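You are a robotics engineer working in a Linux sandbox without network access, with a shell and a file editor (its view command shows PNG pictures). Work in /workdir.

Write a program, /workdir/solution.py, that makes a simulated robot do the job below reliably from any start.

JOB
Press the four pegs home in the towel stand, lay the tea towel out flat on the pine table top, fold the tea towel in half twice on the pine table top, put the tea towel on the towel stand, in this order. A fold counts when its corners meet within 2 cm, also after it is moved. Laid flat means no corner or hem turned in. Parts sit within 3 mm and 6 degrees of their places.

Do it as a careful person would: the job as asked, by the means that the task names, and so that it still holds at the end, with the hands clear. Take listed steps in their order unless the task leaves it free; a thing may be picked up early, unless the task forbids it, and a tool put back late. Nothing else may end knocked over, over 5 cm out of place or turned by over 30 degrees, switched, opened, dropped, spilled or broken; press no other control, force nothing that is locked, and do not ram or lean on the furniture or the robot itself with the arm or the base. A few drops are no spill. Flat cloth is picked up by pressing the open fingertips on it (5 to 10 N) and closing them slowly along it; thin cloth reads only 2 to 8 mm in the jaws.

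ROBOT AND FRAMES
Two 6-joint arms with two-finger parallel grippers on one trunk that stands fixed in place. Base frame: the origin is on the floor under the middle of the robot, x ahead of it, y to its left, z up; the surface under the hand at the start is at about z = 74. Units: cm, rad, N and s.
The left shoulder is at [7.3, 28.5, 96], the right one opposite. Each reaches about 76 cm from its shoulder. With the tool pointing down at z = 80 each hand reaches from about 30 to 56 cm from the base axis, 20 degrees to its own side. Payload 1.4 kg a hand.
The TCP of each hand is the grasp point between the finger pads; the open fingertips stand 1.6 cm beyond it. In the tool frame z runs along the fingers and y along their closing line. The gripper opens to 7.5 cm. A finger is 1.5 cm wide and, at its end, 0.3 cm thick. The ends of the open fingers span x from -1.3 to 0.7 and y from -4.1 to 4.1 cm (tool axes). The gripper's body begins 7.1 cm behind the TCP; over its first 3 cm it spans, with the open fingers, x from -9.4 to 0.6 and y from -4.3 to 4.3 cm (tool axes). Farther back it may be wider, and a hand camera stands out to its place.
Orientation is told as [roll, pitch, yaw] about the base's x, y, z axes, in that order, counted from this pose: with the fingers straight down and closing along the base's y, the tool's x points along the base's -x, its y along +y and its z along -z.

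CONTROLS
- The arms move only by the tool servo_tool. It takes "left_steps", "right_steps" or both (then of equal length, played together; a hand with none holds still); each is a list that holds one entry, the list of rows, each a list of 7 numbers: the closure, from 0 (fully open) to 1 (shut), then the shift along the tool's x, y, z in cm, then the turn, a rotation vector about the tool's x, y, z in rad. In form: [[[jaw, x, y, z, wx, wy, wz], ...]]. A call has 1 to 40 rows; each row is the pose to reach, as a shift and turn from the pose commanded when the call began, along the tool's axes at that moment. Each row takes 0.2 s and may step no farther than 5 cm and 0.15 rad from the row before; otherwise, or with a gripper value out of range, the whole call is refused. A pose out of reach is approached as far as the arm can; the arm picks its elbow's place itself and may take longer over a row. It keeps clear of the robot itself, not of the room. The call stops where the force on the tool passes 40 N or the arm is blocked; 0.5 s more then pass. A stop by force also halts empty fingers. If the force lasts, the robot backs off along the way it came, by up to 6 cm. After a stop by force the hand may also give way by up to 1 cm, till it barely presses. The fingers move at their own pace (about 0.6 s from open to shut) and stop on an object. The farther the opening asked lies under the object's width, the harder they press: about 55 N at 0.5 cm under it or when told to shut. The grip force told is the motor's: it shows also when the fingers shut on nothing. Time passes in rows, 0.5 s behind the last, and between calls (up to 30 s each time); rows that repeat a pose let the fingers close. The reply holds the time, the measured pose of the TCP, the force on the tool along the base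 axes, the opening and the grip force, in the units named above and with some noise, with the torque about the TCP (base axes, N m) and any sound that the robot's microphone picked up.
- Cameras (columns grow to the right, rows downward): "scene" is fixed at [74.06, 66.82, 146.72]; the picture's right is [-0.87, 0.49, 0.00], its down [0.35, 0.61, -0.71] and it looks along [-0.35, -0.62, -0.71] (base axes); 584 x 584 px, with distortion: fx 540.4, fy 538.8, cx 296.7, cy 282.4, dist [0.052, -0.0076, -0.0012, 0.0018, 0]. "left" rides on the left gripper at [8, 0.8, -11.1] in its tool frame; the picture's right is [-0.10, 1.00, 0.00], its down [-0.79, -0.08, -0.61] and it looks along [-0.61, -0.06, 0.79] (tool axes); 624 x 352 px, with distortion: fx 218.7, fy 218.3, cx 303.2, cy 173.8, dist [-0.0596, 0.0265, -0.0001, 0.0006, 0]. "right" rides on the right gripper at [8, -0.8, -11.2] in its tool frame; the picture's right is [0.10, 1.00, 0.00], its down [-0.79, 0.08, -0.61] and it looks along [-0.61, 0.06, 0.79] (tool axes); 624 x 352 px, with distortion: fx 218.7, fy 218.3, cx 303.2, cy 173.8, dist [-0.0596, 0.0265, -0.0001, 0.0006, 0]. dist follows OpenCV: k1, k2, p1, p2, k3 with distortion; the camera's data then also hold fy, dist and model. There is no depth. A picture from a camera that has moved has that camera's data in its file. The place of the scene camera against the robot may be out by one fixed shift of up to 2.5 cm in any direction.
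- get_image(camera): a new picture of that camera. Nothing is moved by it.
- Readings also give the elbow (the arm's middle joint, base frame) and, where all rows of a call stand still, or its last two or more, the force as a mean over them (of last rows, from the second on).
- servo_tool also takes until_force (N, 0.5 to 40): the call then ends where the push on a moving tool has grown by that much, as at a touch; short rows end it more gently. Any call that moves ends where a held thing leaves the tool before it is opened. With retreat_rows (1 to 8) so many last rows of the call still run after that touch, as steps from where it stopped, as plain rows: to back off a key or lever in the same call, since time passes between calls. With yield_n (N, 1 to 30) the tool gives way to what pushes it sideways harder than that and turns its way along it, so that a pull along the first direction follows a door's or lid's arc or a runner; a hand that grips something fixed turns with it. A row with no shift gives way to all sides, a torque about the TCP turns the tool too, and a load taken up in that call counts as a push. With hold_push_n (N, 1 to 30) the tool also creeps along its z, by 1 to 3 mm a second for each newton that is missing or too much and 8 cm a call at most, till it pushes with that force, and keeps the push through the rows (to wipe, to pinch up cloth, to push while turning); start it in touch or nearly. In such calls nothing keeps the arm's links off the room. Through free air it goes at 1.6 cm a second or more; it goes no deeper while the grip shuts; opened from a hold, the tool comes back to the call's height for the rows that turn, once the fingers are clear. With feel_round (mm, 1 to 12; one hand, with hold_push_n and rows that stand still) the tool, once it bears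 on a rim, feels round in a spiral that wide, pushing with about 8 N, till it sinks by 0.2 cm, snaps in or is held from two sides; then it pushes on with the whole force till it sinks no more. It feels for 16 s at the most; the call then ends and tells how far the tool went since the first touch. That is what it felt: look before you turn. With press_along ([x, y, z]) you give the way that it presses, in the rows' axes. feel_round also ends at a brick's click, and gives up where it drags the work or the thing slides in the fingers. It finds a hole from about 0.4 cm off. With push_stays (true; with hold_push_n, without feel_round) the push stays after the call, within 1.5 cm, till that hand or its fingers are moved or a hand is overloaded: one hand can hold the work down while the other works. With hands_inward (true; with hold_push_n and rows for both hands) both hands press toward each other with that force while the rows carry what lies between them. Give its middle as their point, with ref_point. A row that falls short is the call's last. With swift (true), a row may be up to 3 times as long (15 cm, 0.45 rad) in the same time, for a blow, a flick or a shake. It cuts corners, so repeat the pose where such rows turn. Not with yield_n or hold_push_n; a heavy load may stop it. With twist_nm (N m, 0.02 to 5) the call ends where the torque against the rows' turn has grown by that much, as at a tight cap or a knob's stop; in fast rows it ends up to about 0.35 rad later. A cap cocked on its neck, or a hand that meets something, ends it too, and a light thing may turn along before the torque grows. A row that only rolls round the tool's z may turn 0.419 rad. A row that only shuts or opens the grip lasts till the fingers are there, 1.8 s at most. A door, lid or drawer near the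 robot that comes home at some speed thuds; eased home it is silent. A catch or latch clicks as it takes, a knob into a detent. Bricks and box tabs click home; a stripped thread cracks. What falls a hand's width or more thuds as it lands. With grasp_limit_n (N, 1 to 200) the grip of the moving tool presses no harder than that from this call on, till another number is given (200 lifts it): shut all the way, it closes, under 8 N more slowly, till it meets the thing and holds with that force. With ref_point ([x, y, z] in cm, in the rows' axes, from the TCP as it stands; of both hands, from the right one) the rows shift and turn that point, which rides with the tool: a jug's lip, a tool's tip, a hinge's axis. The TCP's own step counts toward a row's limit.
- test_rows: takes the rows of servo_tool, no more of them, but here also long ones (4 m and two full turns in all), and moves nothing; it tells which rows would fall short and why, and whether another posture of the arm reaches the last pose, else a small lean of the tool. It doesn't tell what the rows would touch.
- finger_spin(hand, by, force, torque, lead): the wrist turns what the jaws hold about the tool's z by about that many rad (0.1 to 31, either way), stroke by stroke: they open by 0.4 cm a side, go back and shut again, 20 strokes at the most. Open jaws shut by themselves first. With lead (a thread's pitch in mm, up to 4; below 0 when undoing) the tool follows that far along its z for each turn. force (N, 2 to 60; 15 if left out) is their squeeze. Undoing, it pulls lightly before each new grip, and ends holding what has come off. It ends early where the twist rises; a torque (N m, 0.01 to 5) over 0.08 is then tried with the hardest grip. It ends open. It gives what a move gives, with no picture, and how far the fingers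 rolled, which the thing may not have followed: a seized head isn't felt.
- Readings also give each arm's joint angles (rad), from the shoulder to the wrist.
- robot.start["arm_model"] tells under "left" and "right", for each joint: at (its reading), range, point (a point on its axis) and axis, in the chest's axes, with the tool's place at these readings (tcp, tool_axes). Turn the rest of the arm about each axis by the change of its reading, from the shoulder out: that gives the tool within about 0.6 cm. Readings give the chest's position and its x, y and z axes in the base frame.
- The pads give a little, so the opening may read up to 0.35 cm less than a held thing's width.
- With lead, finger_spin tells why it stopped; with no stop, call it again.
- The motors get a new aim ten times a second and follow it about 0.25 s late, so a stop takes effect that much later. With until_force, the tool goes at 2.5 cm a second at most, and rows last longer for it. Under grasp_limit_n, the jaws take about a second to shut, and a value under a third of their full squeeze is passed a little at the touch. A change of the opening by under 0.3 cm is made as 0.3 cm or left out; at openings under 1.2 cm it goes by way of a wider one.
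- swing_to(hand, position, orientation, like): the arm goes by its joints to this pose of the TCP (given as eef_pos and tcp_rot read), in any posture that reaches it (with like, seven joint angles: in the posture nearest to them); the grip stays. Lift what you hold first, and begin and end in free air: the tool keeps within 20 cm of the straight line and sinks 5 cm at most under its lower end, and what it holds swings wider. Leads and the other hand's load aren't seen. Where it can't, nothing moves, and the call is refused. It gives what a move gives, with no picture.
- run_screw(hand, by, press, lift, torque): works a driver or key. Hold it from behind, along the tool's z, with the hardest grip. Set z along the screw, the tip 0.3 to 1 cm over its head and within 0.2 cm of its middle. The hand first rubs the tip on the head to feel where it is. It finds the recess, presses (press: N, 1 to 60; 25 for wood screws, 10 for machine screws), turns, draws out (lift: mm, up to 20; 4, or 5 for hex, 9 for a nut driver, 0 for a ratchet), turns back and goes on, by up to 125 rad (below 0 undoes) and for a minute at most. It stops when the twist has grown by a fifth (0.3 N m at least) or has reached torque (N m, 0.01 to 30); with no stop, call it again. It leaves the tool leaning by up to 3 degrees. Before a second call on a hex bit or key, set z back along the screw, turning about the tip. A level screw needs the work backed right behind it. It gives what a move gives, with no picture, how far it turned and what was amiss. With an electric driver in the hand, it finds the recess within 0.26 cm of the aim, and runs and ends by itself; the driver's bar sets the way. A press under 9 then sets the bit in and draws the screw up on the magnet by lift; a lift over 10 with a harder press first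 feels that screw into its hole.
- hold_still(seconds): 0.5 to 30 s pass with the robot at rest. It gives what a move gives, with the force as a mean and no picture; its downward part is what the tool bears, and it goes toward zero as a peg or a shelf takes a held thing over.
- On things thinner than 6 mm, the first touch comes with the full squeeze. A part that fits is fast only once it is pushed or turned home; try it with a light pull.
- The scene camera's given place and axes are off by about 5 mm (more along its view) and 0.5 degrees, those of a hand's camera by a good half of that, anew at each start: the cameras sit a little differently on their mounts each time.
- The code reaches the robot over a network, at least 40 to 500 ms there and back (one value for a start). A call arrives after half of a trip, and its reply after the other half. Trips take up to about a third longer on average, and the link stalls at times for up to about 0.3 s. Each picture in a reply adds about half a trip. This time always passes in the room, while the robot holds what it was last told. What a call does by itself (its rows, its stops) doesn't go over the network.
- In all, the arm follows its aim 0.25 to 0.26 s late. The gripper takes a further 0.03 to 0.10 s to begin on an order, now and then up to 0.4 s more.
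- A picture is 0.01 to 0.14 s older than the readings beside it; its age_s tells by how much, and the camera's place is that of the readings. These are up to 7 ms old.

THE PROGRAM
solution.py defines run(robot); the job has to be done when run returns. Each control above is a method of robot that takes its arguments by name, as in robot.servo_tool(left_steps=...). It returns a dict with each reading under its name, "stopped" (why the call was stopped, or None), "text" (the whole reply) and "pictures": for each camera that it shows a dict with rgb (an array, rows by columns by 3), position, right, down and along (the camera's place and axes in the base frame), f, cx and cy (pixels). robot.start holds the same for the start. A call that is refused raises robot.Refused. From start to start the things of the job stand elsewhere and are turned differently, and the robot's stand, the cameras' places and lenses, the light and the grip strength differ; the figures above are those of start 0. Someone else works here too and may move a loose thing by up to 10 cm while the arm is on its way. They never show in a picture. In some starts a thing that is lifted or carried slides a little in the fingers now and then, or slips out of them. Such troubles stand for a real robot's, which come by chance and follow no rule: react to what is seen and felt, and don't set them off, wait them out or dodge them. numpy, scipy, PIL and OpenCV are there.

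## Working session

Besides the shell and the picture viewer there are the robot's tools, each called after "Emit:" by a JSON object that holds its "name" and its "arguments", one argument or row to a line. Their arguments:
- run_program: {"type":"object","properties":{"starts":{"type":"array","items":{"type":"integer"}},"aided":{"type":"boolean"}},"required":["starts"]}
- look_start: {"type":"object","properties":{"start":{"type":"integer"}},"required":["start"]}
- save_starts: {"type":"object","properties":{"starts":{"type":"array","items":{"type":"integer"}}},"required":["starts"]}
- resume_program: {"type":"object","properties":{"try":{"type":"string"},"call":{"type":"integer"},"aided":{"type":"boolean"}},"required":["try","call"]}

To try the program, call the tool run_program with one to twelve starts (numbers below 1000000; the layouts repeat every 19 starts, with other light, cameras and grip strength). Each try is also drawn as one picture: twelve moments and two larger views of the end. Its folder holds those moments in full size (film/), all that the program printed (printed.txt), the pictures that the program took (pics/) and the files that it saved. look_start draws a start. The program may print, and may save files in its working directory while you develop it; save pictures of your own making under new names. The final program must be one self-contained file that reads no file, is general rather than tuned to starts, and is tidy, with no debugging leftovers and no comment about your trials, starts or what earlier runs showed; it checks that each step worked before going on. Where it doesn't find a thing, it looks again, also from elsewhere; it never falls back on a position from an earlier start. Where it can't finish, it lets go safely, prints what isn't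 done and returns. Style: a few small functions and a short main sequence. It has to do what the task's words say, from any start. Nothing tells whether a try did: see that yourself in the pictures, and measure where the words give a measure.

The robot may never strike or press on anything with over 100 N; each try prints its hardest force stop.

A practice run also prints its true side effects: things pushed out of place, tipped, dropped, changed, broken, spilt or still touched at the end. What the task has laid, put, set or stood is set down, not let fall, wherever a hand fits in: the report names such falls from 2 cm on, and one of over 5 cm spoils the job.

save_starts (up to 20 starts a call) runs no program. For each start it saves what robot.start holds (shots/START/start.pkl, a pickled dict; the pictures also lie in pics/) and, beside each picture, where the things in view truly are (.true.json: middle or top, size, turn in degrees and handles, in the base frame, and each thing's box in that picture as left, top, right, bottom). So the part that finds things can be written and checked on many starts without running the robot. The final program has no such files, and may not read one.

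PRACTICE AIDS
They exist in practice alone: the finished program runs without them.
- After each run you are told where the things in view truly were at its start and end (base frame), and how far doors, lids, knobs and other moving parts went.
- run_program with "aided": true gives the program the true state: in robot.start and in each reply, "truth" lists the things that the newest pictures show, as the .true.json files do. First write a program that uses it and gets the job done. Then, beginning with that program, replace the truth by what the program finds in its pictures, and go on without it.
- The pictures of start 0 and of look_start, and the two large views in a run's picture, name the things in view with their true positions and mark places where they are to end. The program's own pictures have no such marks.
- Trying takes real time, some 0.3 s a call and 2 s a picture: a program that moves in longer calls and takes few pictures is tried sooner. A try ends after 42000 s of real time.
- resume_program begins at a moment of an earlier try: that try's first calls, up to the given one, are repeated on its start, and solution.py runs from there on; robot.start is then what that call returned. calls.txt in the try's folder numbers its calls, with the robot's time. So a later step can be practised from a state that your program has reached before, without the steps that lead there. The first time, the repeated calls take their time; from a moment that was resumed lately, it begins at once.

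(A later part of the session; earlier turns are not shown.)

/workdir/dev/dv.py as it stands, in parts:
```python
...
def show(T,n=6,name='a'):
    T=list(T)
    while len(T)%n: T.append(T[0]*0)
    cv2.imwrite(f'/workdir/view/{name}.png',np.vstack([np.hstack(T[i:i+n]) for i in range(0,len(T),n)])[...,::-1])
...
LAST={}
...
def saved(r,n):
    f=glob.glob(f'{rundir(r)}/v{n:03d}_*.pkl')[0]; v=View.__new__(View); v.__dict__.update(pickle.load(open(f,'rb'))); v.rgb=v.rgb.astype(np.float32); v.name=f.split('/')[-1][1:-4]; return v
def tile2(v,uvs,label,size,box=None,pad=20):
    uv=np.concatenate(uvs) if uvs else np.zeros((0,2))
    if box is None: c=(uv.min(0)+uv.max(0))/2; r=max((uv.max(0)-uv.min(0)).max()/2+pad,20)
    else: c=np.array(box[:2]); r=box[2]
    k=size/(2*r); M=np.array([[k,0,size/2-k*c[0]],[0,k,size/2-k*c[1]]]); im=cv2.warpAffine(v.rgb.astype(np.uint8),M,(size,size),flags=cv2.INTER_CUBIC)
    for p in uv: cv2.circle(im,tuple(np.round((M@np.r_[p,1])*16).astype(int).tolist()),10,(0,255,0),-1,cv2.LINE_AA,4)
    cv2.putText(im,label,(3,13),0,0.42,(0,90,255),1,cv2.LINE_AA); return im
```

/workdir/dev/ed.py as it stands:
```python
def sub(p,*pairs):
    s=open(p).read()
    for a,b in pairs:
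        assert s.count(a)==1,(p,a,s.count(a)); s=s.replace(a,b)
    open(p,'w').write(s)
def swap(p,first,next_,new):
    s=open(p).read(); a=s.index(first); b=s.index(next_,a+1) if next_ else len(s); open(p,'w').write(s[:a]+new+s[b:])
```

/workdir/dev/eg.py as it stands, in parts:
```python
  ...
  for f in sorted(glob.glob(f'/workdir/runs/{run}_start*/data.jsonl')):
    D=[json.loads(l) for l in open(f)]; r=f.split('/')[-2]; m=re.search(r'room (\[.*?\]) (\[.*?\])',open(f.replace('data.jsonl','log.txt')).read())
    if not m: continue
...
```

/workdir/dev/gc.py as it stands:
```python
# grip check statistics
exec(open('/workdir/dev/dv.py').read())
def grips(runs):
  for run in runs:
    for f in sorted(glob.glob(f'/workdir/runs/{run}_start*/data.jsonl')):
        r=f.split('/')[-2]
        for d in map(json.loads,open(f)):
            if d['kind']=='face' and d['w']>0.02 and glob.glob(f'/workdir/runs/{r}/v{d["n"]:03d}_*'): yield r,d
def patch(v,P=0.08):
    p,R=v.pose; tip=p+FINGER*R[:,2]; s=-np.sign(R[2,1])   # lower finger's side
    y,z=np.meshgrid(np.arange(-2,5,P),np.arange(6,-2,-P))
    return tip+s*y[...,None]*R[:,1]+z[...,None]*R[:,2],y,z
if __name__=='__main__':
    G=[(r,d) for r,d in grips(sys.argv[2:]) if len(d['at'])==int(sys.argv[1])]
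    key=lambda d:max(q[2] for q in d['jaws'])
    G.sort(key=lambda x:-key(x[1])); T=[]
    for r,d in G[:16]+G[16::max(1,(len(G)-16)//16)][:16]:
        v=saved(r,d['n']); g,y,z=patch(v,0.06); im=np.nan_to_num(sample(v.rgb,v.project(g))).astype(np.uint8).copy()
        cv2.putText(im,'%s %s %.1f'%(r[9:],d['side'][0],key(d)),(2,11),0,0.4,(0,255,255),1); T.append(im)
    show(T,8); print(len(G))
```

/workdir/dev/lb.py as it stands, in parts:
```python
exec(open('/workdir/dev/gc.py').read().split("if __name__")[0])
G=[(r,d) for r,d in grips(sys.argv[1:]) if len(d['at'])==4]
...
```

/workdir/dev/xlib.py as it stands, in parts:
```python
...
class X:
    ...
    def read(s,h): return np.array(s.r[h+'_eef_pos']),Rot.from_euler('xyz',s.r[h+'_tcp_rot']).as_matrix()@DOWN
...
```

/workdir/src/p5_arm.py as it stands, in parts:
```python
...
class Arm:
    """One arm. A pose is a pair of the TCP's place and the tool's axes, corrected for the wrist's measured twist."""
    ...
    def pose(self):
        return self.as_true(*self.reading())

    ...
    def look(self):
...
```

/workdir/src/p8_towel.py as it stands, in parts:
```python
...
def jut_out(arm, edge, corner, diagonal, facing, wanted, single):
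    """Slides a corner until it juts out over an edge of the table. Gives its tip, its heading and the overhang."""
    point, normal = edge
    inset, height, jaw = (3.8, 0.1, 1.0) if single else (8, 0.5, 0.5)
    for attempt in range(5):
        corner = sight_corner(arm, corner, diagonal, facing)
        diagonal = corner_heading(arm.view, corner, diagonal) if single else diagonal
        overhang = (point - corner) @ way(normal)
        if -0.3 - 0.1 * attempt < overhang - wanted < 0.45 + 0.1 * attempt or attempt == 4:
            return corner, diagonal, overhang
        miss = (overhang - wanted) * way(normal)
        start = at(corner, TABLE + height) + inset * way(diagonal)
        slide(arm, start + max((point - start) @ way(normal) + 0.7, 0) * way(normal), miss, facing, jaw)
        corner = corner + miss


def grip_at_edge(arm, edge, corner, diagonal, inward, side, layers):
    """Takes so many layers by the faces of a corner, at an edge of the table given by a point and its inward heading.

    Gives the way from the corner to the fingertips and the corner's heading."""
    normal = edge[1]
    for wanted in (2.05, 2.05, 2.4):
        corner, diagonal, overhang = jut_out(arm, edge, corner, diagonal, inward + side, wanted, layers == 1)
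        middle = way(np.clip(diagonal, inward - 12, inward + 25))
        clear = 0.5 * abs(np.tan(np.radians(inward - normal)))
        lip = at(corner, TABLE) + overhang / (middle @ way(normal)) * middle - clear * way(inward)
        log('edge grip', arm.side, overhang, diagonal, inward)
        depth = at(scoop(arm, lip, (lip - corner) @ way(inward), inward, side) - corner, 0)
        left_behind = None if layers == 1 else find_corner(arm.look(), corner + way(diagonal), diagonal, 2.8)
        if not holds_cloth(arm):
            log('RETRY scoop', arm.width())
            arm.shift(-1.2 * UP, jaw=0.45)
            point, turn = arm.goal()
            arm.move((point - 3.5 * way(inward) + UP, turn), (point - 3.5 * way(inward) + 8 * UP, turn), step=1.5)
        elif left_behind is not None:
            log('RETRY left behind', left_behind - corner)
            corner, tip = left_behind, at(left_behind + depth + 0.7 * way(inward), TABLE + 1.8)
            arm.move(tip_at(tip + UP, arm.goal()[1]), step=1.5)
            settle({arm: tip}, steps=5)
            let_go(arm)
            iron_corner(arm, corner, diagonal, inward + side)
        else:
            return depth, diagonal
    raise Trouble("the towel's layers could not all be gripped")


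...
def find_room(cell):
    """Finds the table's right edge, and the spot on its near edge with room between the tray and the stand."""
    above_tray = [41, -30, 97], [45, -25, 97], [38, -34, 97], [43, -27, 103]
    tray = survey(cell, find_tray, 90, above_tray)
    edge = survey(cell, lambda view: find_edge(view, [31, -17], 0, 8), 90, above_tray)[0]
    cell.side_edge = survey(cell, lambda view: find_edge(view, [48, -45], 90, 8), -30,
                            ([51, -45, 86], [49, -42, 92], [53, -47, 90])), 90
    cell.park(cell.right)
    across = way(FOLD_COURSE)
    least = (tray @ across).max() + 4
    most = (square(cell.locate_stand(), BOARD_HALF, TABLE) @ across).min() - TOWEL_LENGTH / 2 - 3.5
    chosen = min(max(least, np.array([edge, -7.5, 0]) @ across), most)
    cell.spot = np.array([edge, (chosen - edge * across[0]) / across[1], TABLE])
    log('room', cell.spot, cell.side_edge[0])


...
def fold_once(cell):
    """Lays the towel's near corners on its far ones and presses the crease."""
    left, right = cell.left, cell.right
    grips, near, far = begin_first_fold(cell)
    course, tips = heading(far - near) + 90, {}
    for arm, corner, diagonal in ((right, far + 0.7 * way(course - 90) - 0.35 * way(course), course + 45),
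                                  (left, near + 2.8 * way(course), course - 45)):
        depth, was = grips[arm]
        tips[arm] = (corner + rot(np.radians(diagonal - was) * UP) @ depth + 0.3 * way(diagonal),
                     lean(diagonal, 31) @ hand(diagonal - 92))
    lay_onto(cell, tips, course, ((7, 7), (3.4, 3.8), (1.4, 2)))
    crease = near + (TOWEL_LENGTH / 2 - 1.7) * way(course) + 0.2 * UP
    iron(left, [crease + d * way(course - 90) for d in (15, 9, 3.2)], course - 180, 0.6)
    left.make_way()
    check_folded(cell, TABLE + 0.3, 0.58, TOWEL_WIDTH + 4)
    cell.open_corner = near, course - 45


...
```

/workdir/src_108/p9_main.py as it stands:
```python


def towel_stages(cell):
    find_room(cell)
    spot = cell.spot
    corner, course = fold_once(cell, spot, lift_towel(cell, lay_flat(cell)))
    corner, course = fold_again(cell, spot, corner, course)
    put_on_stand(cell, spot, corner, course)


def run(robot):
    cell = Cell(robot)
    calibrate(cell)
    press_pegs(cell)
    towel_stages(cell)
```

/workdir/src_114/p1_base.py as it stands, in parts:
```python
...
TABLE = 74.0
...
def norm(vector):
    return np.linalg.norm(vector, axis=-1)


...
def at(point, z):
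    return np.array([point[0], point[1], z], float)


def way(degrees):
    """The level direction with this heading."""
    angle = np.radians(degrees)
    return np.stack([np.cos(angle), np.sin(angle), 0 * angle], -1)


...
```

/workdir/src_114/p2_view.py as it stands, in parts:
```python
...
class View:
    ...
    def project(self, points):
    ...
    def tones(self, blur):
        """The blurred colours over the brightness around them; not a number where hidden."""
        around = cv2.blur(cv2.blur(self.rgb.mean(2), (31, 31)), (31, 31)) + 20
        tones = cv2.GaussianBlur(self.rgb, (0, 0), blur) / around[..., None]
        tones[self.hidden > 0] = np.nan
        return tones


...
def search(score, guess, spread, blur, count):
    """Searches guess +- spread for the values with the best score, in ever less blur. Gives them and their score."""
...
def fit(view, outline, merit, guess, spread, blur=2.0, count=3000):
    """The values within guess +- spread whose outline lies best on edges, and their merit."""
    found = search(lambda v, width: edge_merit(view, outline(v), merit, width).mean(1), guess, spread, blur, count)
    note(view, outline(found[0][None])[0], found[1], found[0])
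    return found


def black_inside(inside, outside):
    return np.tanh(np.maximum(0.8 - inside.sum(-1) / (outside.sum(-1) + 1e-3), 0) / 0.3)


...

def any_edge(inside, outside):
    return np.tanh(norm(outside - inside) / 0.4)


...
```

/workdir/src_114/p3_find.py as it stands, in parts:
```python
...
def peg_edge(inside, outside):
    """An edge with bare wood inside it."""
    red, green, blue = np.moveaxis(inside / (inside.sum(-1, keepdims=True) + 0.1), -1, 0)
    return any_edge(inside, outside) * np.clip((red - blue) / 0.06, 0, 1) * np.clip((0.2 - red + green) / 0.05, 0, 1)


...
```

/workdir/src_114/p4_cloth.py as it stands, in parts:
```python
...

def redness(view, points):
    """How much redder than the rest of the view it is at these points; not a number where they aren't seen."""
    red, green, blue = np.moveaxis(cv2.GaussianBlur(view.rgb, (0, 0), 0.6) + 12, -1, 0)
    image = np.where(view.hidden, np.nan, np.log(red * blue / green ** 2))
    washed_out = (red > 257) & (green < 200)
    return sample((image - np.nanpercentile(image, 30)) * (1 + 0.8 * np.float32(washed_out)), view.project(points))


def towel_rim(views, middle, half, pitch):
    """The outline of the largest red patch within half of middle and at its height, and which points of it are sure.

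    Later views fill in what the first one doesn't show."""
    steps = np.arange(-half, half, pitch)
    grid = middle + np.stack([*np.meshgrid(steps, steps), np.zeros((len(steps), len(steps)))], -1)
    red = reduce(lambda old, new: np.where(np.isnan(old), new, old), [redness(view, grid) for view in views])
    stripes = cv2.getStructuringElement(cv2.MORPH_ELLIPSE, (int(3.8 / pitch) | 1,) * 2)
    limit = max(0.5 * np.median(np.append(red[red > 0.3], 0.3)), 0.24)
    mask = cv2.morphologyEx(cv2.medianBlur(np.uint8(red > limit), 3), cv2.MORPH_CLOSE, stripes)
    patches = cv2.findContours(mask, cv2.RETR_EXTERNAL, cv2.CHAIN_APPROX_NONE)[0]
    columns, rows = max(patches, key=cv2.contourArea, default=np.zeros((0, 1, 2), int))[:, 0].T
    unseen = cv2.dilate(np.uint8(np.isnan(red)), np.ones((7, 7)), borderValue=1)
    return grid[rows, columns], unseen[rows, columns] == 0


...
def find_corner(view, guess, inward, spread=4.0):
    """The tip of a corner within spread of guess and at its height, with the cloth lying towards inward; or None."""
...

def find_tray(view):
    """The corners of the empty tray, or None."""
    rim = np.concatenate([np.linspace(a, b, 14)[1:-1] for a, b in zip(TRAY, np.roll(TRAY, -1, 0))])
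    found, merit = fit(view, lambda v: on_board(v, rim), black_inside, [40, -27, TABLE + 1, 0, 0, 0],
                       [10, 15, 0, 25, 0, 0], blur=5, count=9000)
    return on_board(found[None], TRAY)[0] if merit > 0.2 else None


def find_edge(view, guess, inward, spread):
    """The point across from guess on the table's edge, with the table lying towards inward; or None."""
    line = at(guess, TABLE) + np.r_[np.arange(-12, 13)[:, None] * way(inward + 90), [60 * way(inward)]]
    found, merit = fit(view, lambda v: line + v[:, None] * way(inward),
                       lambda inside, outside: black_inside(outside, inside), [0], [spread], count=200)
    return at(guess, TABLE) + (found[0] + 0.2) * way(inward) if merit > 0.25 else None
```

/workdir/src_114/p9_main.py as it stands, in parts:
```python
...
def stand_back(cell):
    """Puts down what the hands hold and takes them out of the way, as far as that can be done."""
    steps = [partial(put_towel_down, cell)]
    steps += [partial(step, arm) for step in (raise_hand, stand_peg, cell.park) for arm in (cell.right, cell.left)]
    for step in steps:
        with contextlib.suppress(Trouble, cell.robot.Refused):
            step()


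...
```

View /workdir/view/a.png

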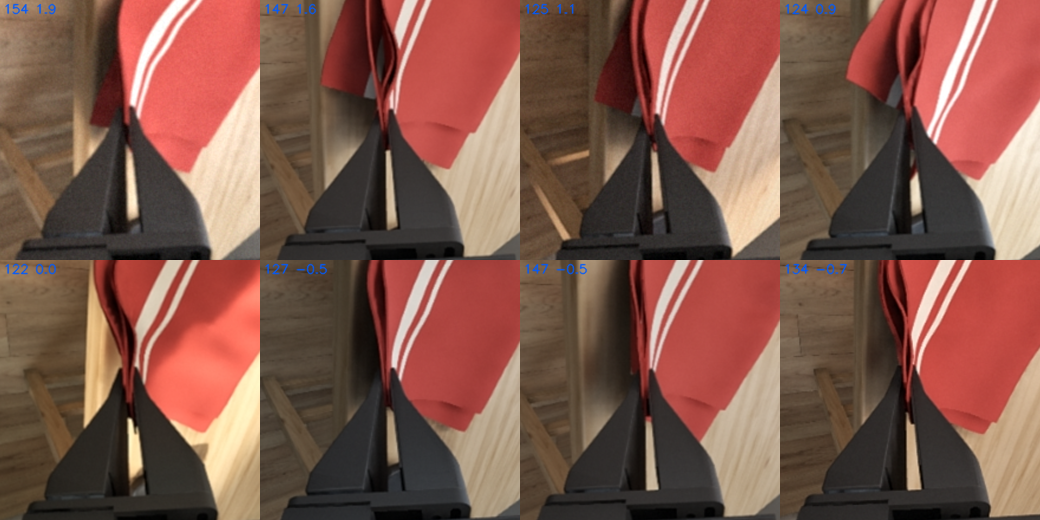

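```bash
cd /workdir; cat > dev/lb2.py <<'EOF'
exec(open('/workdir/dev/gc.py').read().split("if __name__")[0])
G=[(r,d) for r,d in grips(sys.argv[1:]) if len(d['at'])>=2]
key=lambda d:max(q[2] for q in d['jaws'])
G.sort(key=lambda x:(len(x[1]['at']),-key(x[1]))); T=[]
for r,d in G:
    v=saved(r,d['n']); g,y,z=patch(v); red=redness(v,g)
    o=[]
    for y0,y1,z0,z1 in ((0.8,2.5,0,2),(1.0,2.0,-0.5,1.5),(1.2,3,-1,2.5),(1.0,2.0,0.3,2.5)):
        m=(y>y0)&(y<y1)&(z>z0)&(z<z1); x=red[m]; o.append([np.mean(np.isnan(x)),np.nanmean(np.where(np.isnan(x),np.nan,x>0.24))])
    o=np.array(o)
    if key(d)>-0.6 or o[:,1].max()>0.03: print(r,len(d['at']),key(d),o[:,1],o[:,0])
print(len(G))
EOF
python3 dev/lb2.py 103 105 106 108 114 119
```

```text
106_start98 2 1.68 [0.3  0.19 0.45 0.34] [0.27 0.41 0.11 0.18]
105_start89 2 1.23 [0. 0. 0. 0.] [0.32 0.49 0.14 0.24]
105_start92 2 0.08 [0. 0. 0. 0.] [0.33 0.5  0.15 0.26]
119_start154 4 1.88 [0.85 1.   0.55 1.  ] [0.35 0.55 0.17 0.29]
119_start147 4 1.63 [0.   0.   0.01 0.02] [0.31 0.47 0.14 0.23]
106_start96 4 1.55 [0.66 0.54 0.49 0.89] [0.33 0.51 0.15 0.26]
108_start125 4 1.13 [0.68 0.59 0.5  0.92] [0.32 0.5  0.15 0.25]
108_start124 4 0.86 [0.09 0.   0.12 0.26] [0.32 0.48 0.14 0.24]
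105_start93 4 0.3 [0.   0.   0.   0.03] [0.35 0.54 0.17 0.29]
108_start122 4 0.01 [0. 0. 0. 0.] [0.37 0.57 0.18 0.32]
105_start92 4 -0.14 [0. 0. 0. 0.] [0.37 0.59 0.18 0.32]
105_start90 4 -0.4 [0.   0.   0.   0.01] [0.34 0.53 0.16 0.27]
105_start83 4 -0.52 [0. 0. 0. 0.] [0.37 0.57 0.18 0.31]
108_start127 4 -0.54 [0. 0. 0. 0.] [0.33 0.51 0.15 0.26]
119_start147 4 -0.54 [0.03 0.01 0.03 0.16] [0.37 0.57 0.18 0.31]
106_start104 4 -0.69 [0.01 0.   0.01 0.09] [0.35 0.54 0.17 0.29]
105_start85 4 -1.05 [0.04 0.01 0.02 0.12] [0.33 0.52 0.15 0.26]
106_start106 4 -1.42 [0.   0.   0.   0.03] [0.36 0.55 0.17 0.29]
114_start139 4 -1.48 [0.   0.   0.   0.04] [0.36 0.57 0.17 0.31]
107
```

```bash
cd /workdir; cat > dev/lb3.py <<'EOF'
exec(open('/workdir/dev/dv.py').read())
R=[]
for run in sys.argv[1:]:
  for f in sorted(glob.glob(f'/workdir/runs/{run}_start*/data.jsonl')):
    D=[json.loads(l) for l in open(f)]; r=f.split('/')[-2]
    for i,d in enumerate(D):
        if d['kind']=='face' and len(d['at'])>=2 and d['w']>0.02 and glob.glob(f'/workdir/runs/{r}/v{d["n"]:03d}_*'):
            cor=[e for e in D[:i] if e['kind']=='corner' and e['found']][-1]; v=saved(r,d['n']); corner=at(cor['found'],74); diagonal=cor['inward']
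            point,turn=v.pose; steps=np.arange(-3.5,3.5,0.1)
            grid=corner+way(diagonal)+np.stack([*np.meshgrid(steps,steps),np.zeros((70,70))],-1)
            below=(grid-point)@turn[:,1]*-np.sign(turn[2,1]); rd=redness(v,grid)>0.24
            a=[(rd&(below>b)).sum()/100 for b in (1.0,1.4,1.8,2.2)]
            red=grid[rd&(below>1.4)]; T=np.array([t for t in v.truth if t['name']=='tea towel'][0]['own_corners']); T=T[norm(T-corner)<6]; lo=T[T[:,2].argmin()]
            e=(red[(red@way(diagonal)).argmin()]-lo)[:2] if len(red) else None
            fc=find_corner(v,corner+way(diagonal),diagonal,2.8)
            k=max(q[2] for q in d['jaws'])
            if k>-0.3 or a[1]>0.2 or fc is not None: print(r,len(d['at']),k,np.array(a),e,None if fc is None else (fc-lo)[:2])
EOF
python3 dev/lb3.py 103 105 106 108 114 119
```

```text
Traceback (most recent call last):
  File "/workdir/dev/lb3.py", line 13, in <module>
    red=grid[rd&(below>1.4)]; T=np.array([t for t in v.truth if t['name']=='tea towel'][0]['own_corners']); T=T[norm(T-corner)<6]; lo=T[T[:,2].argmin()]
                                                                                                                                        ~~~~~~~~~~~~~^^
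ValueError: attempt to get argmin of an empty sequence
```

```bash
cd /workdir; sed -i 's/T=T\[norm(T-corner)<6\]; lo=T\[T\[:,2\].argmin()\]/T=T[norm(T-corner)<max(6,norm(T-corner).min()+0.1)]; lo=T[T[:,2].argmin()]/' dev/lb3.py; python3 dev/lb3.py 103 105 106 108 114 119
```

```text
105_start89 2 1.23 [0.04 0.   0.   0.  ] None None
105_start92 2 0.08 [0. 0. 0. 0.] None None
105_start92 4 -0.14 [0. 0. 0. 0.] None None
105_start93 4 0.3 [0.21 0.   0.   0.  ] None None
106_start104 4 -0.69 [0.85 0.3  0.   0.  ] [0.08 2.9 ] None
106_start96 4 1.55 [8.1  6.85 5.36 3.78] [-0.28 -1.  ] [-0.11 -0.96]
106_start98 2 1.68 [6.02 5.73 5.46 5.46] [ 0.02 -0.8 ] [ 0.13 -0.61]
108_start122 4 0.01 [0.07 0.   0.   0.  ] None None
108_start124 4 0.86 [7.78 6.67 5.15 3.55] [ 0.16 -0.75] [ 0.26 -0.69]
108_start125 4 1.13 [9.67 7.99 6.   3.86] [ 0.5  -1.15] [ 0.64 -1.11]
114_start142 4 -1.38 [0.99 0.24 0.   0.  ] [0.33 2.43] None
114_start143 4 -1.02 [1.01 0.23 0.   0.  ] [0.26 1.49] None
119_start147 4 1.63 [4.95 4.95 4.95 4.84] [-0.05 -0.78] [ 0.03 -0.71]
119_start154 4 1.88 [4.57 3.34 2.2  1.22] [ 0.14 -0.42] None
```

```bash
cd /workdir; cat > dev/eg2.py <<'EOF'
exec(open('/workdir/dev/dv.py').read())
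import re
T_=[]
for run in sys.argv[1:]:
  for f in sorted(glob.glob(f'/workdir/runs/{run}_start*/data.jsonl')):
    D=[json.loads(l) for l in open(f)]; r=f.split('/')[-2]; m=re.search(r'room (\[.*?\]) (\[.*?\])',open(f.replace('data.jsonl','log.txt')).read())
    if not m: continue
    spot,side=map(np.array,map(eval,m.groups())); flat=False
    for i,d in enumerate(D):
        if d['kind']=='face' and len(d['at'])==4:
            cor=[e for e in D[:i] if e['kind']=='corner'][-1]; v=saved(r,cor['n']); c=at(cor['found'],74)
            g=at([spot[0],c[1]],74); e=find_edge(v,g,0,1.2)
            line=g+np.arange(-12,13,2)[:,None]*way(90); u=v.project(g)
            T_.append(tile2(v,[v.project(line)],'%s %.2f x%.1f'%(r[9:],LAST['m'],v.eye[0]),250,box=[u[0],u[1],150]))
show(T_[:12],4)
EOF
python3 dev/eg2.py 119
```

```text
(no output)
```

View /workdir/view/a.png

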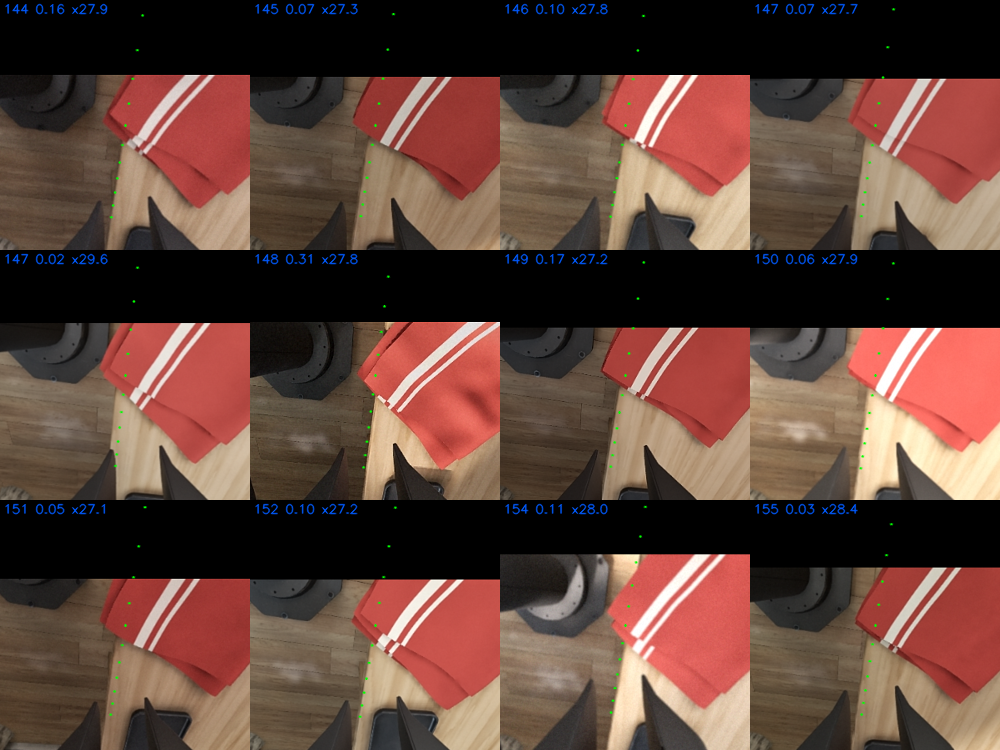

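```bash
cd /workdir; cat > dev/eg3.py <<'EOF'
exec(open('/workdir/dev/dv.py').read())
import re
def table_edge(inside,outside):
    red,green,_=np.moveaxis(inside/(inside.sum(-1,keepdims=True)+0.1),-1,0)
    return black_inside(outside,inside)*np.clip((0.2-red+green)/0.05,0,1)
def fe(view,guess,inward,spread,half):
    line = at(guess, TABLE) + np.r_[np.linspace(-half, half, 25)[:, None] * way(inward + 90), [60 * way(inward)]]
    found, merit = fit(view, lambda v: line + v[:, None] * way(inward), table_edge, [0], [spread], count=200)
    return at(guess, TABLE) + (found[0] + 0.2) * way(inward) if merit > 0.25 else None
R={}
for run in sys.argv[1:]:
  for f in sorted(glob.glob(f'/workdir/runs/{run}_start*/data.jsonl')):
    D=[json.loads(l) for l in open(f)]; r=f.split('/')[-2]; m=re.search(r'room (\[.*?\]) (\[.*?\])',open(f.replace('data.jsonl','log.txt')).read())
    if not m: continue
    spot,side=map(np.array,map(eval,m.groups())); flat=False
    for i,d in enumerate(D):
        flat|=d['kind']=='flat'
        if d['kind']=='face' and len(d['at']) and d['side']=='left' and glob.glob(f'/workdir/runs/{r}/v{d["n"]:03d}_*'):
            cor=[e for e in D[:i] if e['kind']=='corner' and e['found']][-1]; v=saved(r,cor['n']); c=at(cor['found'],74); k=len(d['at'])
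            T=np.array([t for t in v.truth if t['name']=='tea towel'][0]['own_corners']); T=T[norm(T-c)<4]
            if not len(T): continue
            true=29.5-T[:,0].min(); old=spot[0]-c[0]; g=at([spot[0],c[1]-5.5],74)
            e=fe(v,g,0,1.5,3); new=np.nan if e is None else e[0]-c[0]; m1=LAST['m']
            v2=saved(r,d['n']); e2=fe(v2,at([spot[0],c[1]-12],74),0,1.5,5); m2=LAST['m']
            R.setdefault((k,flat),[]).append([true,old-true,new-true,m1,spot[0]-29.5,np.nan if e is None else e[0]-29.5,np.nan if e2 is None else e2[0]-29.5,m2,max(q[2] for q in d['jaws'])])
for k in sorted(R):
    X=np.array(R[k]); print(k,len(X),'none',np.isnan(X).sum(0),'\n mean',np.nanmean(X,0),'\n sd  ',np.nanstd(X,0)); Y=X[~np.isnan(X).any(1)]
    if len(Y)>5: print(' corr e2 with spot,e',np.corrcoef(Y[:,[6,4,5]].T)[0], 'sd e2-spot',np.std(Y[:,6]-Y[:,4]),'sd e2-e',np.std(Y[:,6]-Y[:,5]))
EOF
python3 dev/eg3.py 108 114 119
```

```text
(1, False) 35 none [ 0  0 34  0  0 34 35  0  0] 
 mean [ 1.87  0.19  0.15  0.08 -0.06 -0.5    nan  0.   -1.18] 
 sd   [0.49 0.4  0.   0.07 0.28 0.    nan 0.   0.56]
(1, True) 40 none [ 0  0 37  0  0 37 40  0  0] 
 mean [ 1.83  0.18  0.03  0.12 -0.06 -0.19   nan  0.   -1.59] 
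 sd   [0.38 0.39 0.08 0.09 0.25 0.24  nan 0.   0.25]
(4, True) 31 none [ 0  0 12  0  0 12 31  0  0] 
 mean [ 2.17  0.04  0.03  0.31 -0.02  0.04   nan  0.   -0.95] 
 sd   [0.39 0.43 0.14 0.17 0.28 0.31  nan 0.   1.02]/workdir/dev/eg3.py:27: RuntimeWarning: Mean of empty slice
  X=np.array(R[k]); print(k,len(X),'none',np.isnan(X).sum(0),'\n mean',np.nanmean(X,0),'\n sd  ',np.nanstd(X,0)); Y=X[~np.isnan(X).any(1)]
numpy/lib/_nanfunctions_impl.py:2015: RuntimeWarning: Degrees of freedom <= 0 for slice.
  var = nanvar(a, axis=axis, dtype=dtype, out=out, ddof=ddof,
```

```bash
cd /workdir; cat > dev/eg2.py <<'EOF'
exec(open('/workdir/dev/eg3.py').read().split("R={}")[0])
T_=[]
for run in sys.argv[1:]:
  for f in sorted(glob.glob(f'/workdir/runs/{run}_start*/data.jsonl'))[:6]:
    D=[json.loads(l) for l in open(f)]; r=f.split('/')[-2]; m=re.search(r'room (\[.*?\]) (\[.*?\])',open(f.replace('data.jsonl','log.txt')).read())
    spot,side=map(np.array,map(eval,m.groups())); flat=False
    for i,d in enumerate(D):
        if d['kind']=='face' and len(d['at'])==1 and d['side']=='left':
            cor=[e for e in D[:i] if e['kind']=='corner'][-1]; v=saved(r,cor['n']); c=at(cor['found'],74)
            g=at([spot[0],c[1]-5.5],74); e=fe(v,g,0,1.5,3)
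            u=v.project(g)
            T_.append(tile2(v,[v.project(LAST['o'][:-1:4])],'%s %.2f x%.1f'%(r[9:],LAST['m'],v.eye[0]),250,box=[u[0],u[1],130]))
show(T_[:12],4)
EOF
python3 dev/eg2.py 119
```

```text
(no output)
```

View /workdir/view/a.png

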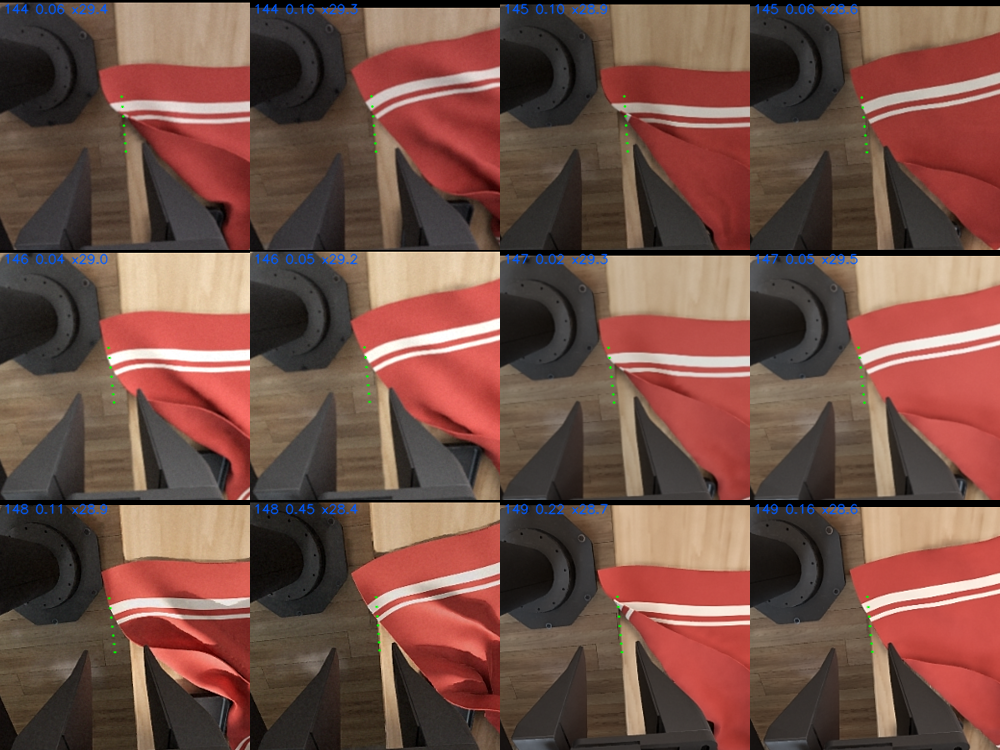

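```bash
cd /workdir; sed -i 's/np.linspace(-half, half, 25)/np.linspace(-half, half, 49)/; s/merit > 0.25 else None/merit > 0.05 else None/; s/g=at(\[spot\[0\],c\[1\]-5.5\],74)/g=at([spot[0],c[1]],74)/; s/e=fe(v,g,0,1.5,3)/e=fe(v,g,0,1.5,12)/; s/e2=fe(v2,at(\[spot\[0\],c\[1\]-12\],74),0,1.5,5)/e2=fe(v2,at([spot[0],c[1]],74),0,1.5,12)/' dev/eg3.py; python3 dev/eg3.py 108 114 119 2>&1 | head -20
```

```text
(1, False) 35 none [ 0  0 15  0  0 15  2  0  0] 
 mean [ 1.87  0.19  0.14  0.07 -0.06 -0.07 -0.02  0.14 -1.18] 
 sd   [0.49 0.4  0.11 0.05 0.28 0.28 0.33 0.06 0.56]
 corr e2 with spot,e [1.   0.47 0.64] sd e2-spot 0.34214602917224973 sd e2-e 0.28663518674617194
(1, True) 40 none [ 0  0 12  0  0 12  2  0  0] 
 mean [ 1.83  0.18  0.15  0.08 -0.06 -0.05  0.02  0.13 -1.59] 
 sd   [0.38 0.39 0.12 0.05 0.25 0.28 0.32 0.06 0.25]
 corr e2 with spot,e [1.   0.3  0.68] sd e2-spot 0.3709113451903091 sd e2-e 0.2660332308939277
(4, True) 31 none [ 0  0  4  0  0  4 15  0  0] 
 mean [ 2.17  0.04  0.01  0.14 -0.02 -0.05 -0.21  0.07 -0.95] 
 sd   [0.39 0.43 0.15 0.08 0.28 0.31 0.53 0.07 1.02]
 corr e2 with spot,e [1.   0.83 0.68] sd e2-spot 0.3535424732207319 sd e2-e 0.41165906707370403
```

```bash
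cd /workdir; python3 - <<'EOF'
exec(open('dev/ed.py').read())
swap('dev/eg3.py','def table_edge','R={}','''def table_edge(inside,outside):
    red,green,_=np.moveaxis(inside/(inside.sum(-1,keepdims=True)+0.1),-1,0)
    return np.tanh((inside - outside).sum(-1) / 0.8) * np.clip((0.2-red+green)/0.05,0,1)
def fe(view,guess,inward,spread,half):
    line = np.r_[np.linspace(-half, half, 49)[:, None] * way(inward + 90), [60 * way(inward)]]
    def outline(v):
        return at(guess, TABLE) + line + (v[:, :1] + v[:, 1:] * (line @ way(inward + 90)))[..., None] * way(inward)
    found, merit = fit(view, outline, table_edge, [0, 0], [spread, 0.04], count=600)
    return at(guess, TABLE) + (found[0] + 0.2) * way(inward) if merit > 0.1 else None
''')
EOF
python3 dev/eg3.py 108 114 119 2>&1 | head -20
```

```text
(1, False) 35 none [0 0 0 0 0 0 0 0 0] 
 mean [ 1.87  0.19  0.21  0.24 -0.06 -0.04  0.03  0.3  -1.18] 
 sd   [0.49 0.4  0.1  0.06 0.28 0.24 0.3  0.04 0.56]
 corr e2 with spot,e [1.   0.22 0.75] sd e2-spot 0.35756872669814804 sd e2-e 0.19667081805122955
(1, True) 40 none [0 0 0 0 0 0 0 0 0] 
 mean [ 1.83  0.18  0.24  0.28 -0.06  0.    0.08  0.3  -1.59] 
 sd   [0.38 0.39 0.08 0.06 0.25 0.25 0.3  0.04 0.25]
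 corr e2 with spot,e [1.   0.14 0.78] sd e2-spot 0.36159191416339387 sd e2-e 0.18722331941304882
(4, True) 31 none [0 0 0 0 0 0 2 0 0] 
 mean [ 2.17  0.04  0.04  0.31 -0.02 -0.02 -0.31  0.24 -0.95] 
 sd   [0.39 0.43 0.19 0.06 0.28 0.32 0.51 0.1  1.02]
 corr e2 with spot,e [1.   0.79 0.33] sd e2-spot 0.3370919970302906 sd e2-e 0.5102501295412734
```

```bash
cd /workdir; cat > dev/eg4.py <<'EOF'
exec(open('/workdir/dev/eg3.py').read().split("R={}")[0])
R={}
for run in sys.argv[1:]:
  for f in sorted(glob.glob(f'/workdir/runs/{run}_start*/data.jsonl')):
    D=[json.loads(l) for l in open(f)]; r=f.split('/')[-2]; m=re.search(r'p(\d+) room (\[.*?\]) (\[.*?\])',open(f.replace('data.jsonl','log.txt')).read())
    if not m: continue
    spot,side=map(np.array,map(eval,m.groups()[1:])); flat=False
    n=[d for d in D if d['kind']=='tray'][-1]['n']
    e=fe(saved(r,n+1),[31,-17],0,8,12); R.setdefault(('near',0,0),[]).append([spot[0]-29.5,np.nan if e is None else e[0]-29.5,LAST['m']])
    k=max(i for i in range(n+1,int(m[1])+1) if glob.glob(f'/workdir/runs/{r}/v{i:03d}_right.pkl'))
    e=fe(saved(r,k),[48,-45],90,8,12); R.setdefault(('side',0,0),[]).append([side[1]+45,np.nan if e is None else e[1]+45,LAST['m']])
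    for i,d in enumerate(D):
        flat|=d['kind']=='flat'
        if d['kind']=='face' and len(d['at']) and d['side']=='right':
            cor=[e for e in D[:i] if e['kind']=='corner' and e['found']][-1]; v=saved(r,cor['n']); c=at(cor['found'],74); k=len(d['at'])
            nrm,pt,te=(90,side,np.array([0,-45,74])) if k==1 else (0,spot,np.array([29.5,0,74]))
            T=np.array([t for t in v.truth if t['name']=='tea towel'][0]['own_corners']); T=T[norm(T-c)<4]
            if not len(T): continue
            true=((te-T)@way(nrm)).max(); old=(pt-c)@way(nrm); g=c+old*way(nrm)
            e=fe(v,g,nrm,1.5,12); new=np.nan if e is None else (e-c)@way(nrm)
            R.setdefault((d['side'],k,flat),[]).append([true,old-true,new-true,LAST['m']])
for k in sorted(R):
    X=np.array(R[k]); print(k,len(X),'none',np.isnan(X).sum(0),'mean',np.nanmean(X,0),'sd',np.nanstd(X,0),'min',np.nanmin(X,0),'max',np.nanmax(X,0))
EOF
python3 dev/eg4.py 108 114 119 2>&1 | head -20
```

```text
('near', 0, 0) 34 none [0 0 0] mean [-0.05 -0.27  0.37] sd [0.26 0.31 0.02] min [-0.58 -0.85  0.32] max [0.41 0.33 0.4 ]
('right', 1, False) 34 none [0 0 0 0] mean [2.17 0.03 0.03 0.21] sd [0.14 0.09 0.07 0.04] min [ 1.9  -0.19 -0.14  0.15] max [2.5  0.21 0.18 0.31]
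('right', 1, True) 40 none [0 0 0 0] mean [1.72 0.09 0.09 0.33] sd [0.16 0.09 0.07 0.02] min [ 1.5  -0.19 -0.07  0.29] max [2.1  0.22 0.22 0.38]
('right', 2, True) 30 none [0 0 2 0] mean [ 2.32 -0.31  0.2   0.17] sd [0.27 0.29 0.09 0.05] min [ 1.8  -0.91 -0.11  0.06] max [3.   0.18 0.33 0.29]
('side', 0, 0) 34 none [0 0 0] mean [-0.03 -0.01  0.66] sd [0.2  0.2  0.02] min [-0.4  -0.38  0.59] max [0.27 0.32 0.7 ]
```

```bash
cd /workdir; cp -r src src_119; python3 - <<'EOF'
exec(open('dev/ed.py').read())
sub('src/p2_view.py',('''def any_edge(inside, outside):''','''def not_red(tones):
    red, green, _ = np.moveaxis(tones / (tones.sum(-1, keepdims=True) + 0.1), -1, 0)
    return np.clip((0.2 - red + green) / 0.05, 0, 1)


def table_inside(inside, outside):
    return np.tanh((inside - outside).sum(-1) / 0.8) * not_red(inside)


def any_edge(inside, outside):'''))
sub('src/p3_find.py',('''    red, green, blue = np.moveaxis(inside / (inside.sum(-1, keepdims=True) + 0.1), -1, 0)
    return any_edge(inside, outside) * np.clip((red - blue) / 0.06, 0, 1) * np.clip((0.2 - red + green) / 0.05, 0, 1)
''','''    warmth = (inside[..., 0] - inside[..., 2]) / (inside.sum(-1) + 0.1)
    return any_edge(inside, outside) * np.clip(warmth / 0.06, 0, 1) * not_red(inside)
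'''))
sub('src/p4_cloth.py',('''    steps = np.arange(-half, half, pitch)
    grid = middle + np.stack([*np.meshgrid(steps, steps), np.zeros((len(steps), len(steps)))], -1)
''','''    grid = level_grid(middle, half, pitch)
'''),('''def redness(view, points):''','''def level_grid(middle, half, pitch):
    steps = np.arange(-half, half, pitch)
    return middle + np.stack([*np.meshgrid(steps, steps), np.zeros((len(steps), len(steps)))], -1)


def redness(view, points):'''),('''def find_tray(view):''','''def find_left_behind(view, point, turn, corner, diagonal):
    """The tip of a layer that still lies near corner, beside the lower finger of the hand at this pose; or None."""
    grid = level_grid(corner + way(diagonal), 3.5, 0.1)
    beside = (point - grid) @ turn[:, 1] * np.sign(turn[2, 1]) > 1.4
    red = grid[beside & (redness(view, grid) > 0.24)]
    return red[(red @ way(diagonal)).argmin()] + 0.6 * way(diagonal + 45) if len(red) > 130 else None


def find_tray(view):'''))
swap('src/p4_cloth.py','def find_edge',None,'''def find_edge(view, guess, inward, spread, least=0.2):
    """The point across from guess on the table's edge, with the table lying towards inward; or None."""
    def outline(v):
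        return at(guess, TABLE) + line + (v[:, :1] + v[:, 1:] * (line @ way(inward + 90)))[..., None] * way(inward)

    line = np.r_[np.linspace(-12, 12, 49)[:, None] * way(inward + 90), [60 * way(inward)]]
    found, merit = fit(view, outline, table_inside, [0, 0], [spread, 0.04], count=600)
    return at(guess, TABLE) + (found[0] + 0.1) * way(inward) if merit > least else None
''')
sub('src/p8_towel.py',('''        overhang = (point - corner) @ way(normal)
        if -0.3 - 0.1 * attempt < overhang - wanted < 0.45 + 0.1 * attempt or attempt == 4:
''','''        seen = find_edge(arm.view, corner + (point - corner) @ way(normal) * way(normal), normal, 1.5, least=0.08)
        overhang = ((point if seen is None else seen) - corner) @ way(normal)
        if -0.25 - 0.1 * attempt < overhang - wanted < 0.35 + 0.1 * attempt or attempt == 4:
'''),
('for wanted in (2.05, 2.05, 2.4):','for wanted in np.array([2.1, 2.1, 2.4]) + 0.15 * (layers > 1):'),
('np.clip(diagonal, inward - 12, inward + 25)','np.clip(diagonal, inward - 4, inward + 25)'),
('find_corner(arm.look(), corner + way(diagonal), diagonal, 2.8)','find_left_behind(arm.look(), *arm.pose(), corner, diagonal)'),
('far + 0.7 * way(course - 90) - 0.35 * way(course)','far + 1.0 * way(course - 90) - 0.9 * way(course)'),
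('near + 2.8 * way(course)','near + 2.5 * way(course)'))
EOF
grep -n "inward - 4" src/p8_towel.py; python3 dev/fg.py 119 | head -30
```

```text
165:        middle = way(np.clip(diagonal, inward - 4, inward + 25))
('left', False) 13 true-found(in,side,z) diag | at(in,side,z) | reach | jaws | lean
   mean   0.1   0.4   0.2 -42.4  -1.7   0.7   0.2  -0.3  -0.0   0.7  -0.4  -0.9  34.0
   sd     0.2   0.3   0.4   3.4   0.4   0.2   0.4   0.1   0.1   0.4   1.3   0.7   2.9
   145    0.2   0.8   0.5 -45.0  -1.2   0.8   0.5  -0.3   0.1   1.1   0.1  -0.7  37.0
   147    0.1   0.9   0.5 -46.0  -1.3   1.1   0.5  -0.5   0.1   1.3   0.0  -0.2  34.0
   151    0.4   0.7   0.5 -44.0  -1.0   0.6   0.5  -0.2  -0.0   0.7   0.1  -0.8  34.0
   153    0.3   0.6   0.1 -45.0  -1.4   0.6   0.1  -0.2  -0.1  -0.1   0.3  -0.0  28.0
   154    0.0   0.1  -0.9 -41.0  -2.3   0.6  -0.9  -0.3  -0.0   0.5  -4.8   0.8  31.0
   154    0.0   0.2  -0.1 -35.0  -2.2   0.7  -0.1  -0.3  -0.1   0.5  -0.3  -0.7  31.0
('left', True) 11 true-found(in,side,z) diag | at(in,side,z) | reach | jaws | lean
   mean   0.1   0.4   0.3 -30.3  -1.6   0.7   0.3  -0.4  -0.0   0.5  -0.1  -1.5  34.8
   sd     0.2   0.2   0.4   2.9   0.3   0.2   0.4   0.1   0.1   0.2   0.2   0.3   2.2
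('right', False) 12 true-found(in,side,z) diag | at(in,side,z) | reach | jaws | lean
   mean   0.2  -0.2  -0.1  50.7  -2.2  -0.0  -0.1  -0.3  -0.0  -0.1  -0.0  -1.9  37.0
   sd     0.3   0.3   0.1   2.3   0.3   0.3   0.1   0.1   0.1   0.3   0.1   0.3   0.0
('right', True) 11 true-found(in,side,z) diag | at(in,side,z) | reach | jaws | lean
   mean   0.1  -0.1   0.1  61.7  -1.6  -0.2   0.1  -0.3  -0.1  -0.1  -0.0  -1.5  37.0
   sd     0.3   0.2   0.1   2.0   0.3   0.3   0.1   0.1   0.1   0.2   0.1   0.3   0.0
['at_in'] [0.76 0.01] res 0.42
['at_in', 'at_side'] [ 0.72  0.51 -0.42] res 0.41
['at_in', 'at_side', 'diag'] [ 0.57  0.54 -0.04 -2.04] res 0.33
['at_in', 'at_side', 'diag', 'at_z', 'r_in', 'lean'] [ 0.6   0.88 -0.03 -0.04  0.78 -0.07  0.55] res 0.27
['t_in', 't_side', 'diag', 'at_z'] [ 0.15  0.9  -0.03 -0.24 -2.72] res 0.31
(-2.3 0.6 -0.9 d-41: 0.8) (-2.2 0.7 -0.1 d-35: -0.7) (-2.1 0.8 0.3 d-44: -1.1) (-2.0 0.8 0.6 d-36: -1.7) (-1.9 0.7 -0.2 d-41: -1.6) (-1.9 0.4 0.6 d-43: -1.6) (-1.8 0.7 -0.2 d-41: -1.2) (-1.5 0.9 0.6 d-44: -1.1) (-1.4 0.3 0.7 d-46: -1.1) (-1.4 0.6 0.1 d-45: -0.0) (-1.3 1.1 0.5 d-46: -0.2) (-1.2 0.8 0.5 d-45: -0.7) (-1.0 0.6 0.5 d-44: -0.8)
```

```bash
cd /workdir; diff src_119/p8_towel.py src/p8_towel.py; dev/c.sh; sed -n '/^def find_left_behind/,/^def find_tray/p' src/p4_cloth.py
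```

```text
148,149c148,150
<         overhang = (point - corner) @ way(normal)
<         if -0.3 - 0.1 * attempt < overhang - wanted < 0.45 + 0.1 * attempt or attempt == 4:
---
>         seen = find_edge(arm.view, corner + (point - corner) @ way(normal) * way(normal), normal, 1.5, least=0.08)
>         overhang = ((point if seen is None else seen) - corner) @ way(normal)
>         if -0.25 - 0.1 * attempt < overhang - wanted < 0.35 + 0.1 * attempt or attempt == 4:
162c163
<     for wanted in (2.05, 2.05, 2.4):
---
>     for wanted in np.array([2.1, 2.1, 2.4]) + 0.15 * (layers > 1):
164c165
<         middle = way(np.clip(diagonal, inward - 12, inward + 25))
---
>         middle = way(np.clip(diagonal, inward - 4, inward + 25))
169c170
<         left_behind = None if layers == 1 else find_corner(arm.look(), corner + way(diagonal), diagonal, 2.8)
---
>         left_behind = None if layers == 1 else find_left_behind(arm.look(), *arm.pose(), corner, diagonal)
414,415c415,416
<     for arm, corner, diagonal in ((right, far + 0.7 * way(course - 90) - 0.35 * way(course), course + 45),
<                                   (left, near + 2.8 * way(course), course - 45)):
---
>     for arm, corner, diagonal in ((right, far + 1.0 * way(course - 90) - 0.9 * way(course), course + 45),
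>                                   (left, near + 2.5 * way(course), course - 45)):
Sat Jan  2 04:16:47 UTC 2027
def find_left_behind(view, point, turn, corner, diagonal):
    """The tip of a layer that still lies near corner, beside the lower finger of the hand at this pose; or None."""
    grid = level_grid(corner + way(diagonal), 3.5, 0.1)
    beside = (point - grid) @ turn[:, 1] * np.sign(turn[2, 1]) > 1.4
    red = grid[beside & (redness(view, grid) > 0.24)]
    return red[(red @ way(diagonal)).argmin()] + 0.6 * way(diagonal + 45) if len(red) > 130 else None


def find_tray(view):
```

```bash
cd /workdir; sed -i 's/np.array(\[2.1, 2.1, 2.4\])/np.array([2.1, 2.1, 2.3])/' src/p8_towel.py; cat > dev/eg5.py <<'EOF'
exec(open('/workdir/dev/dv.py').read())
import re
X=[]
for run in sys.argv[1:]:
  for f in sorted(glob.glob(f'/workdir/runs/{run}_start*/data.jsonl')):
    D=[json.loads(l) for l in open(f)]; r=f.split('/')[-2]; m=re.search(r'p(\d+) room (\[.*?\]) (\[.*?\])',open(f.replace('data.jsonl','log.txt')).read())
    if not m: continue
    n=[d for d in D if d['kind']=='tray'][-1]['n']; o=[]
    for y in (-8,-17,-25,-32):
        e=find_edge(saved(r,n+1),[31,y],0,8,0); o+=[e[0]-29.5,LAST['m']]
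    X.append(o)
X=np.array(X); print(X.mean(0),X.std(0),X.min(0),sep='\n')
EOF
python3 dev/eg5.py 114 119
```

```text
[-6.22  0.04 -0.4   0.36 -0.17  0.63 -0.    0.86]
[0.22 0.01 0.31 0.02 0.31 0.03 0.27 0.05]
[-6.4   0.03 -0.95  0.32 -0.67  0.54 -0.48  0.75]
```

```bash
cd /workdir; sed -i 's/find_edge(view, \[31, -17\], 0, 8)/find_edge(view, [31, -31], 0, 8)/' src/p8_towel.py; grep -n "find_edge(view" src/p8_towel.py; python3 - <<'EOF'
exec(open('dev/ed.py').read())
sub('src/p9_main.py',('''    steps += [partial(step, arm) for step in (raise_hand, stand_peg, cell.park) for arm in (cell.right, cell.left)]
''','''    for step in (raise_hand, stand_peg, Arm.make_way, cell.park):
        steps += [partial(step, cell.right), partial(step, cell.left)]
'''))
EOF
dev/c.sh
```

```text
347:    edge = survey(cell, lambda view: find_edge(view, [31, -31], 0, 8), 90, above_tray)[0]
348:    cell.side_edge = survey(cell, lambda view: find_edge(view, [48, -45], 90, 8), -30,
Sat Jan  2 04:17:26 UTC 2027
```

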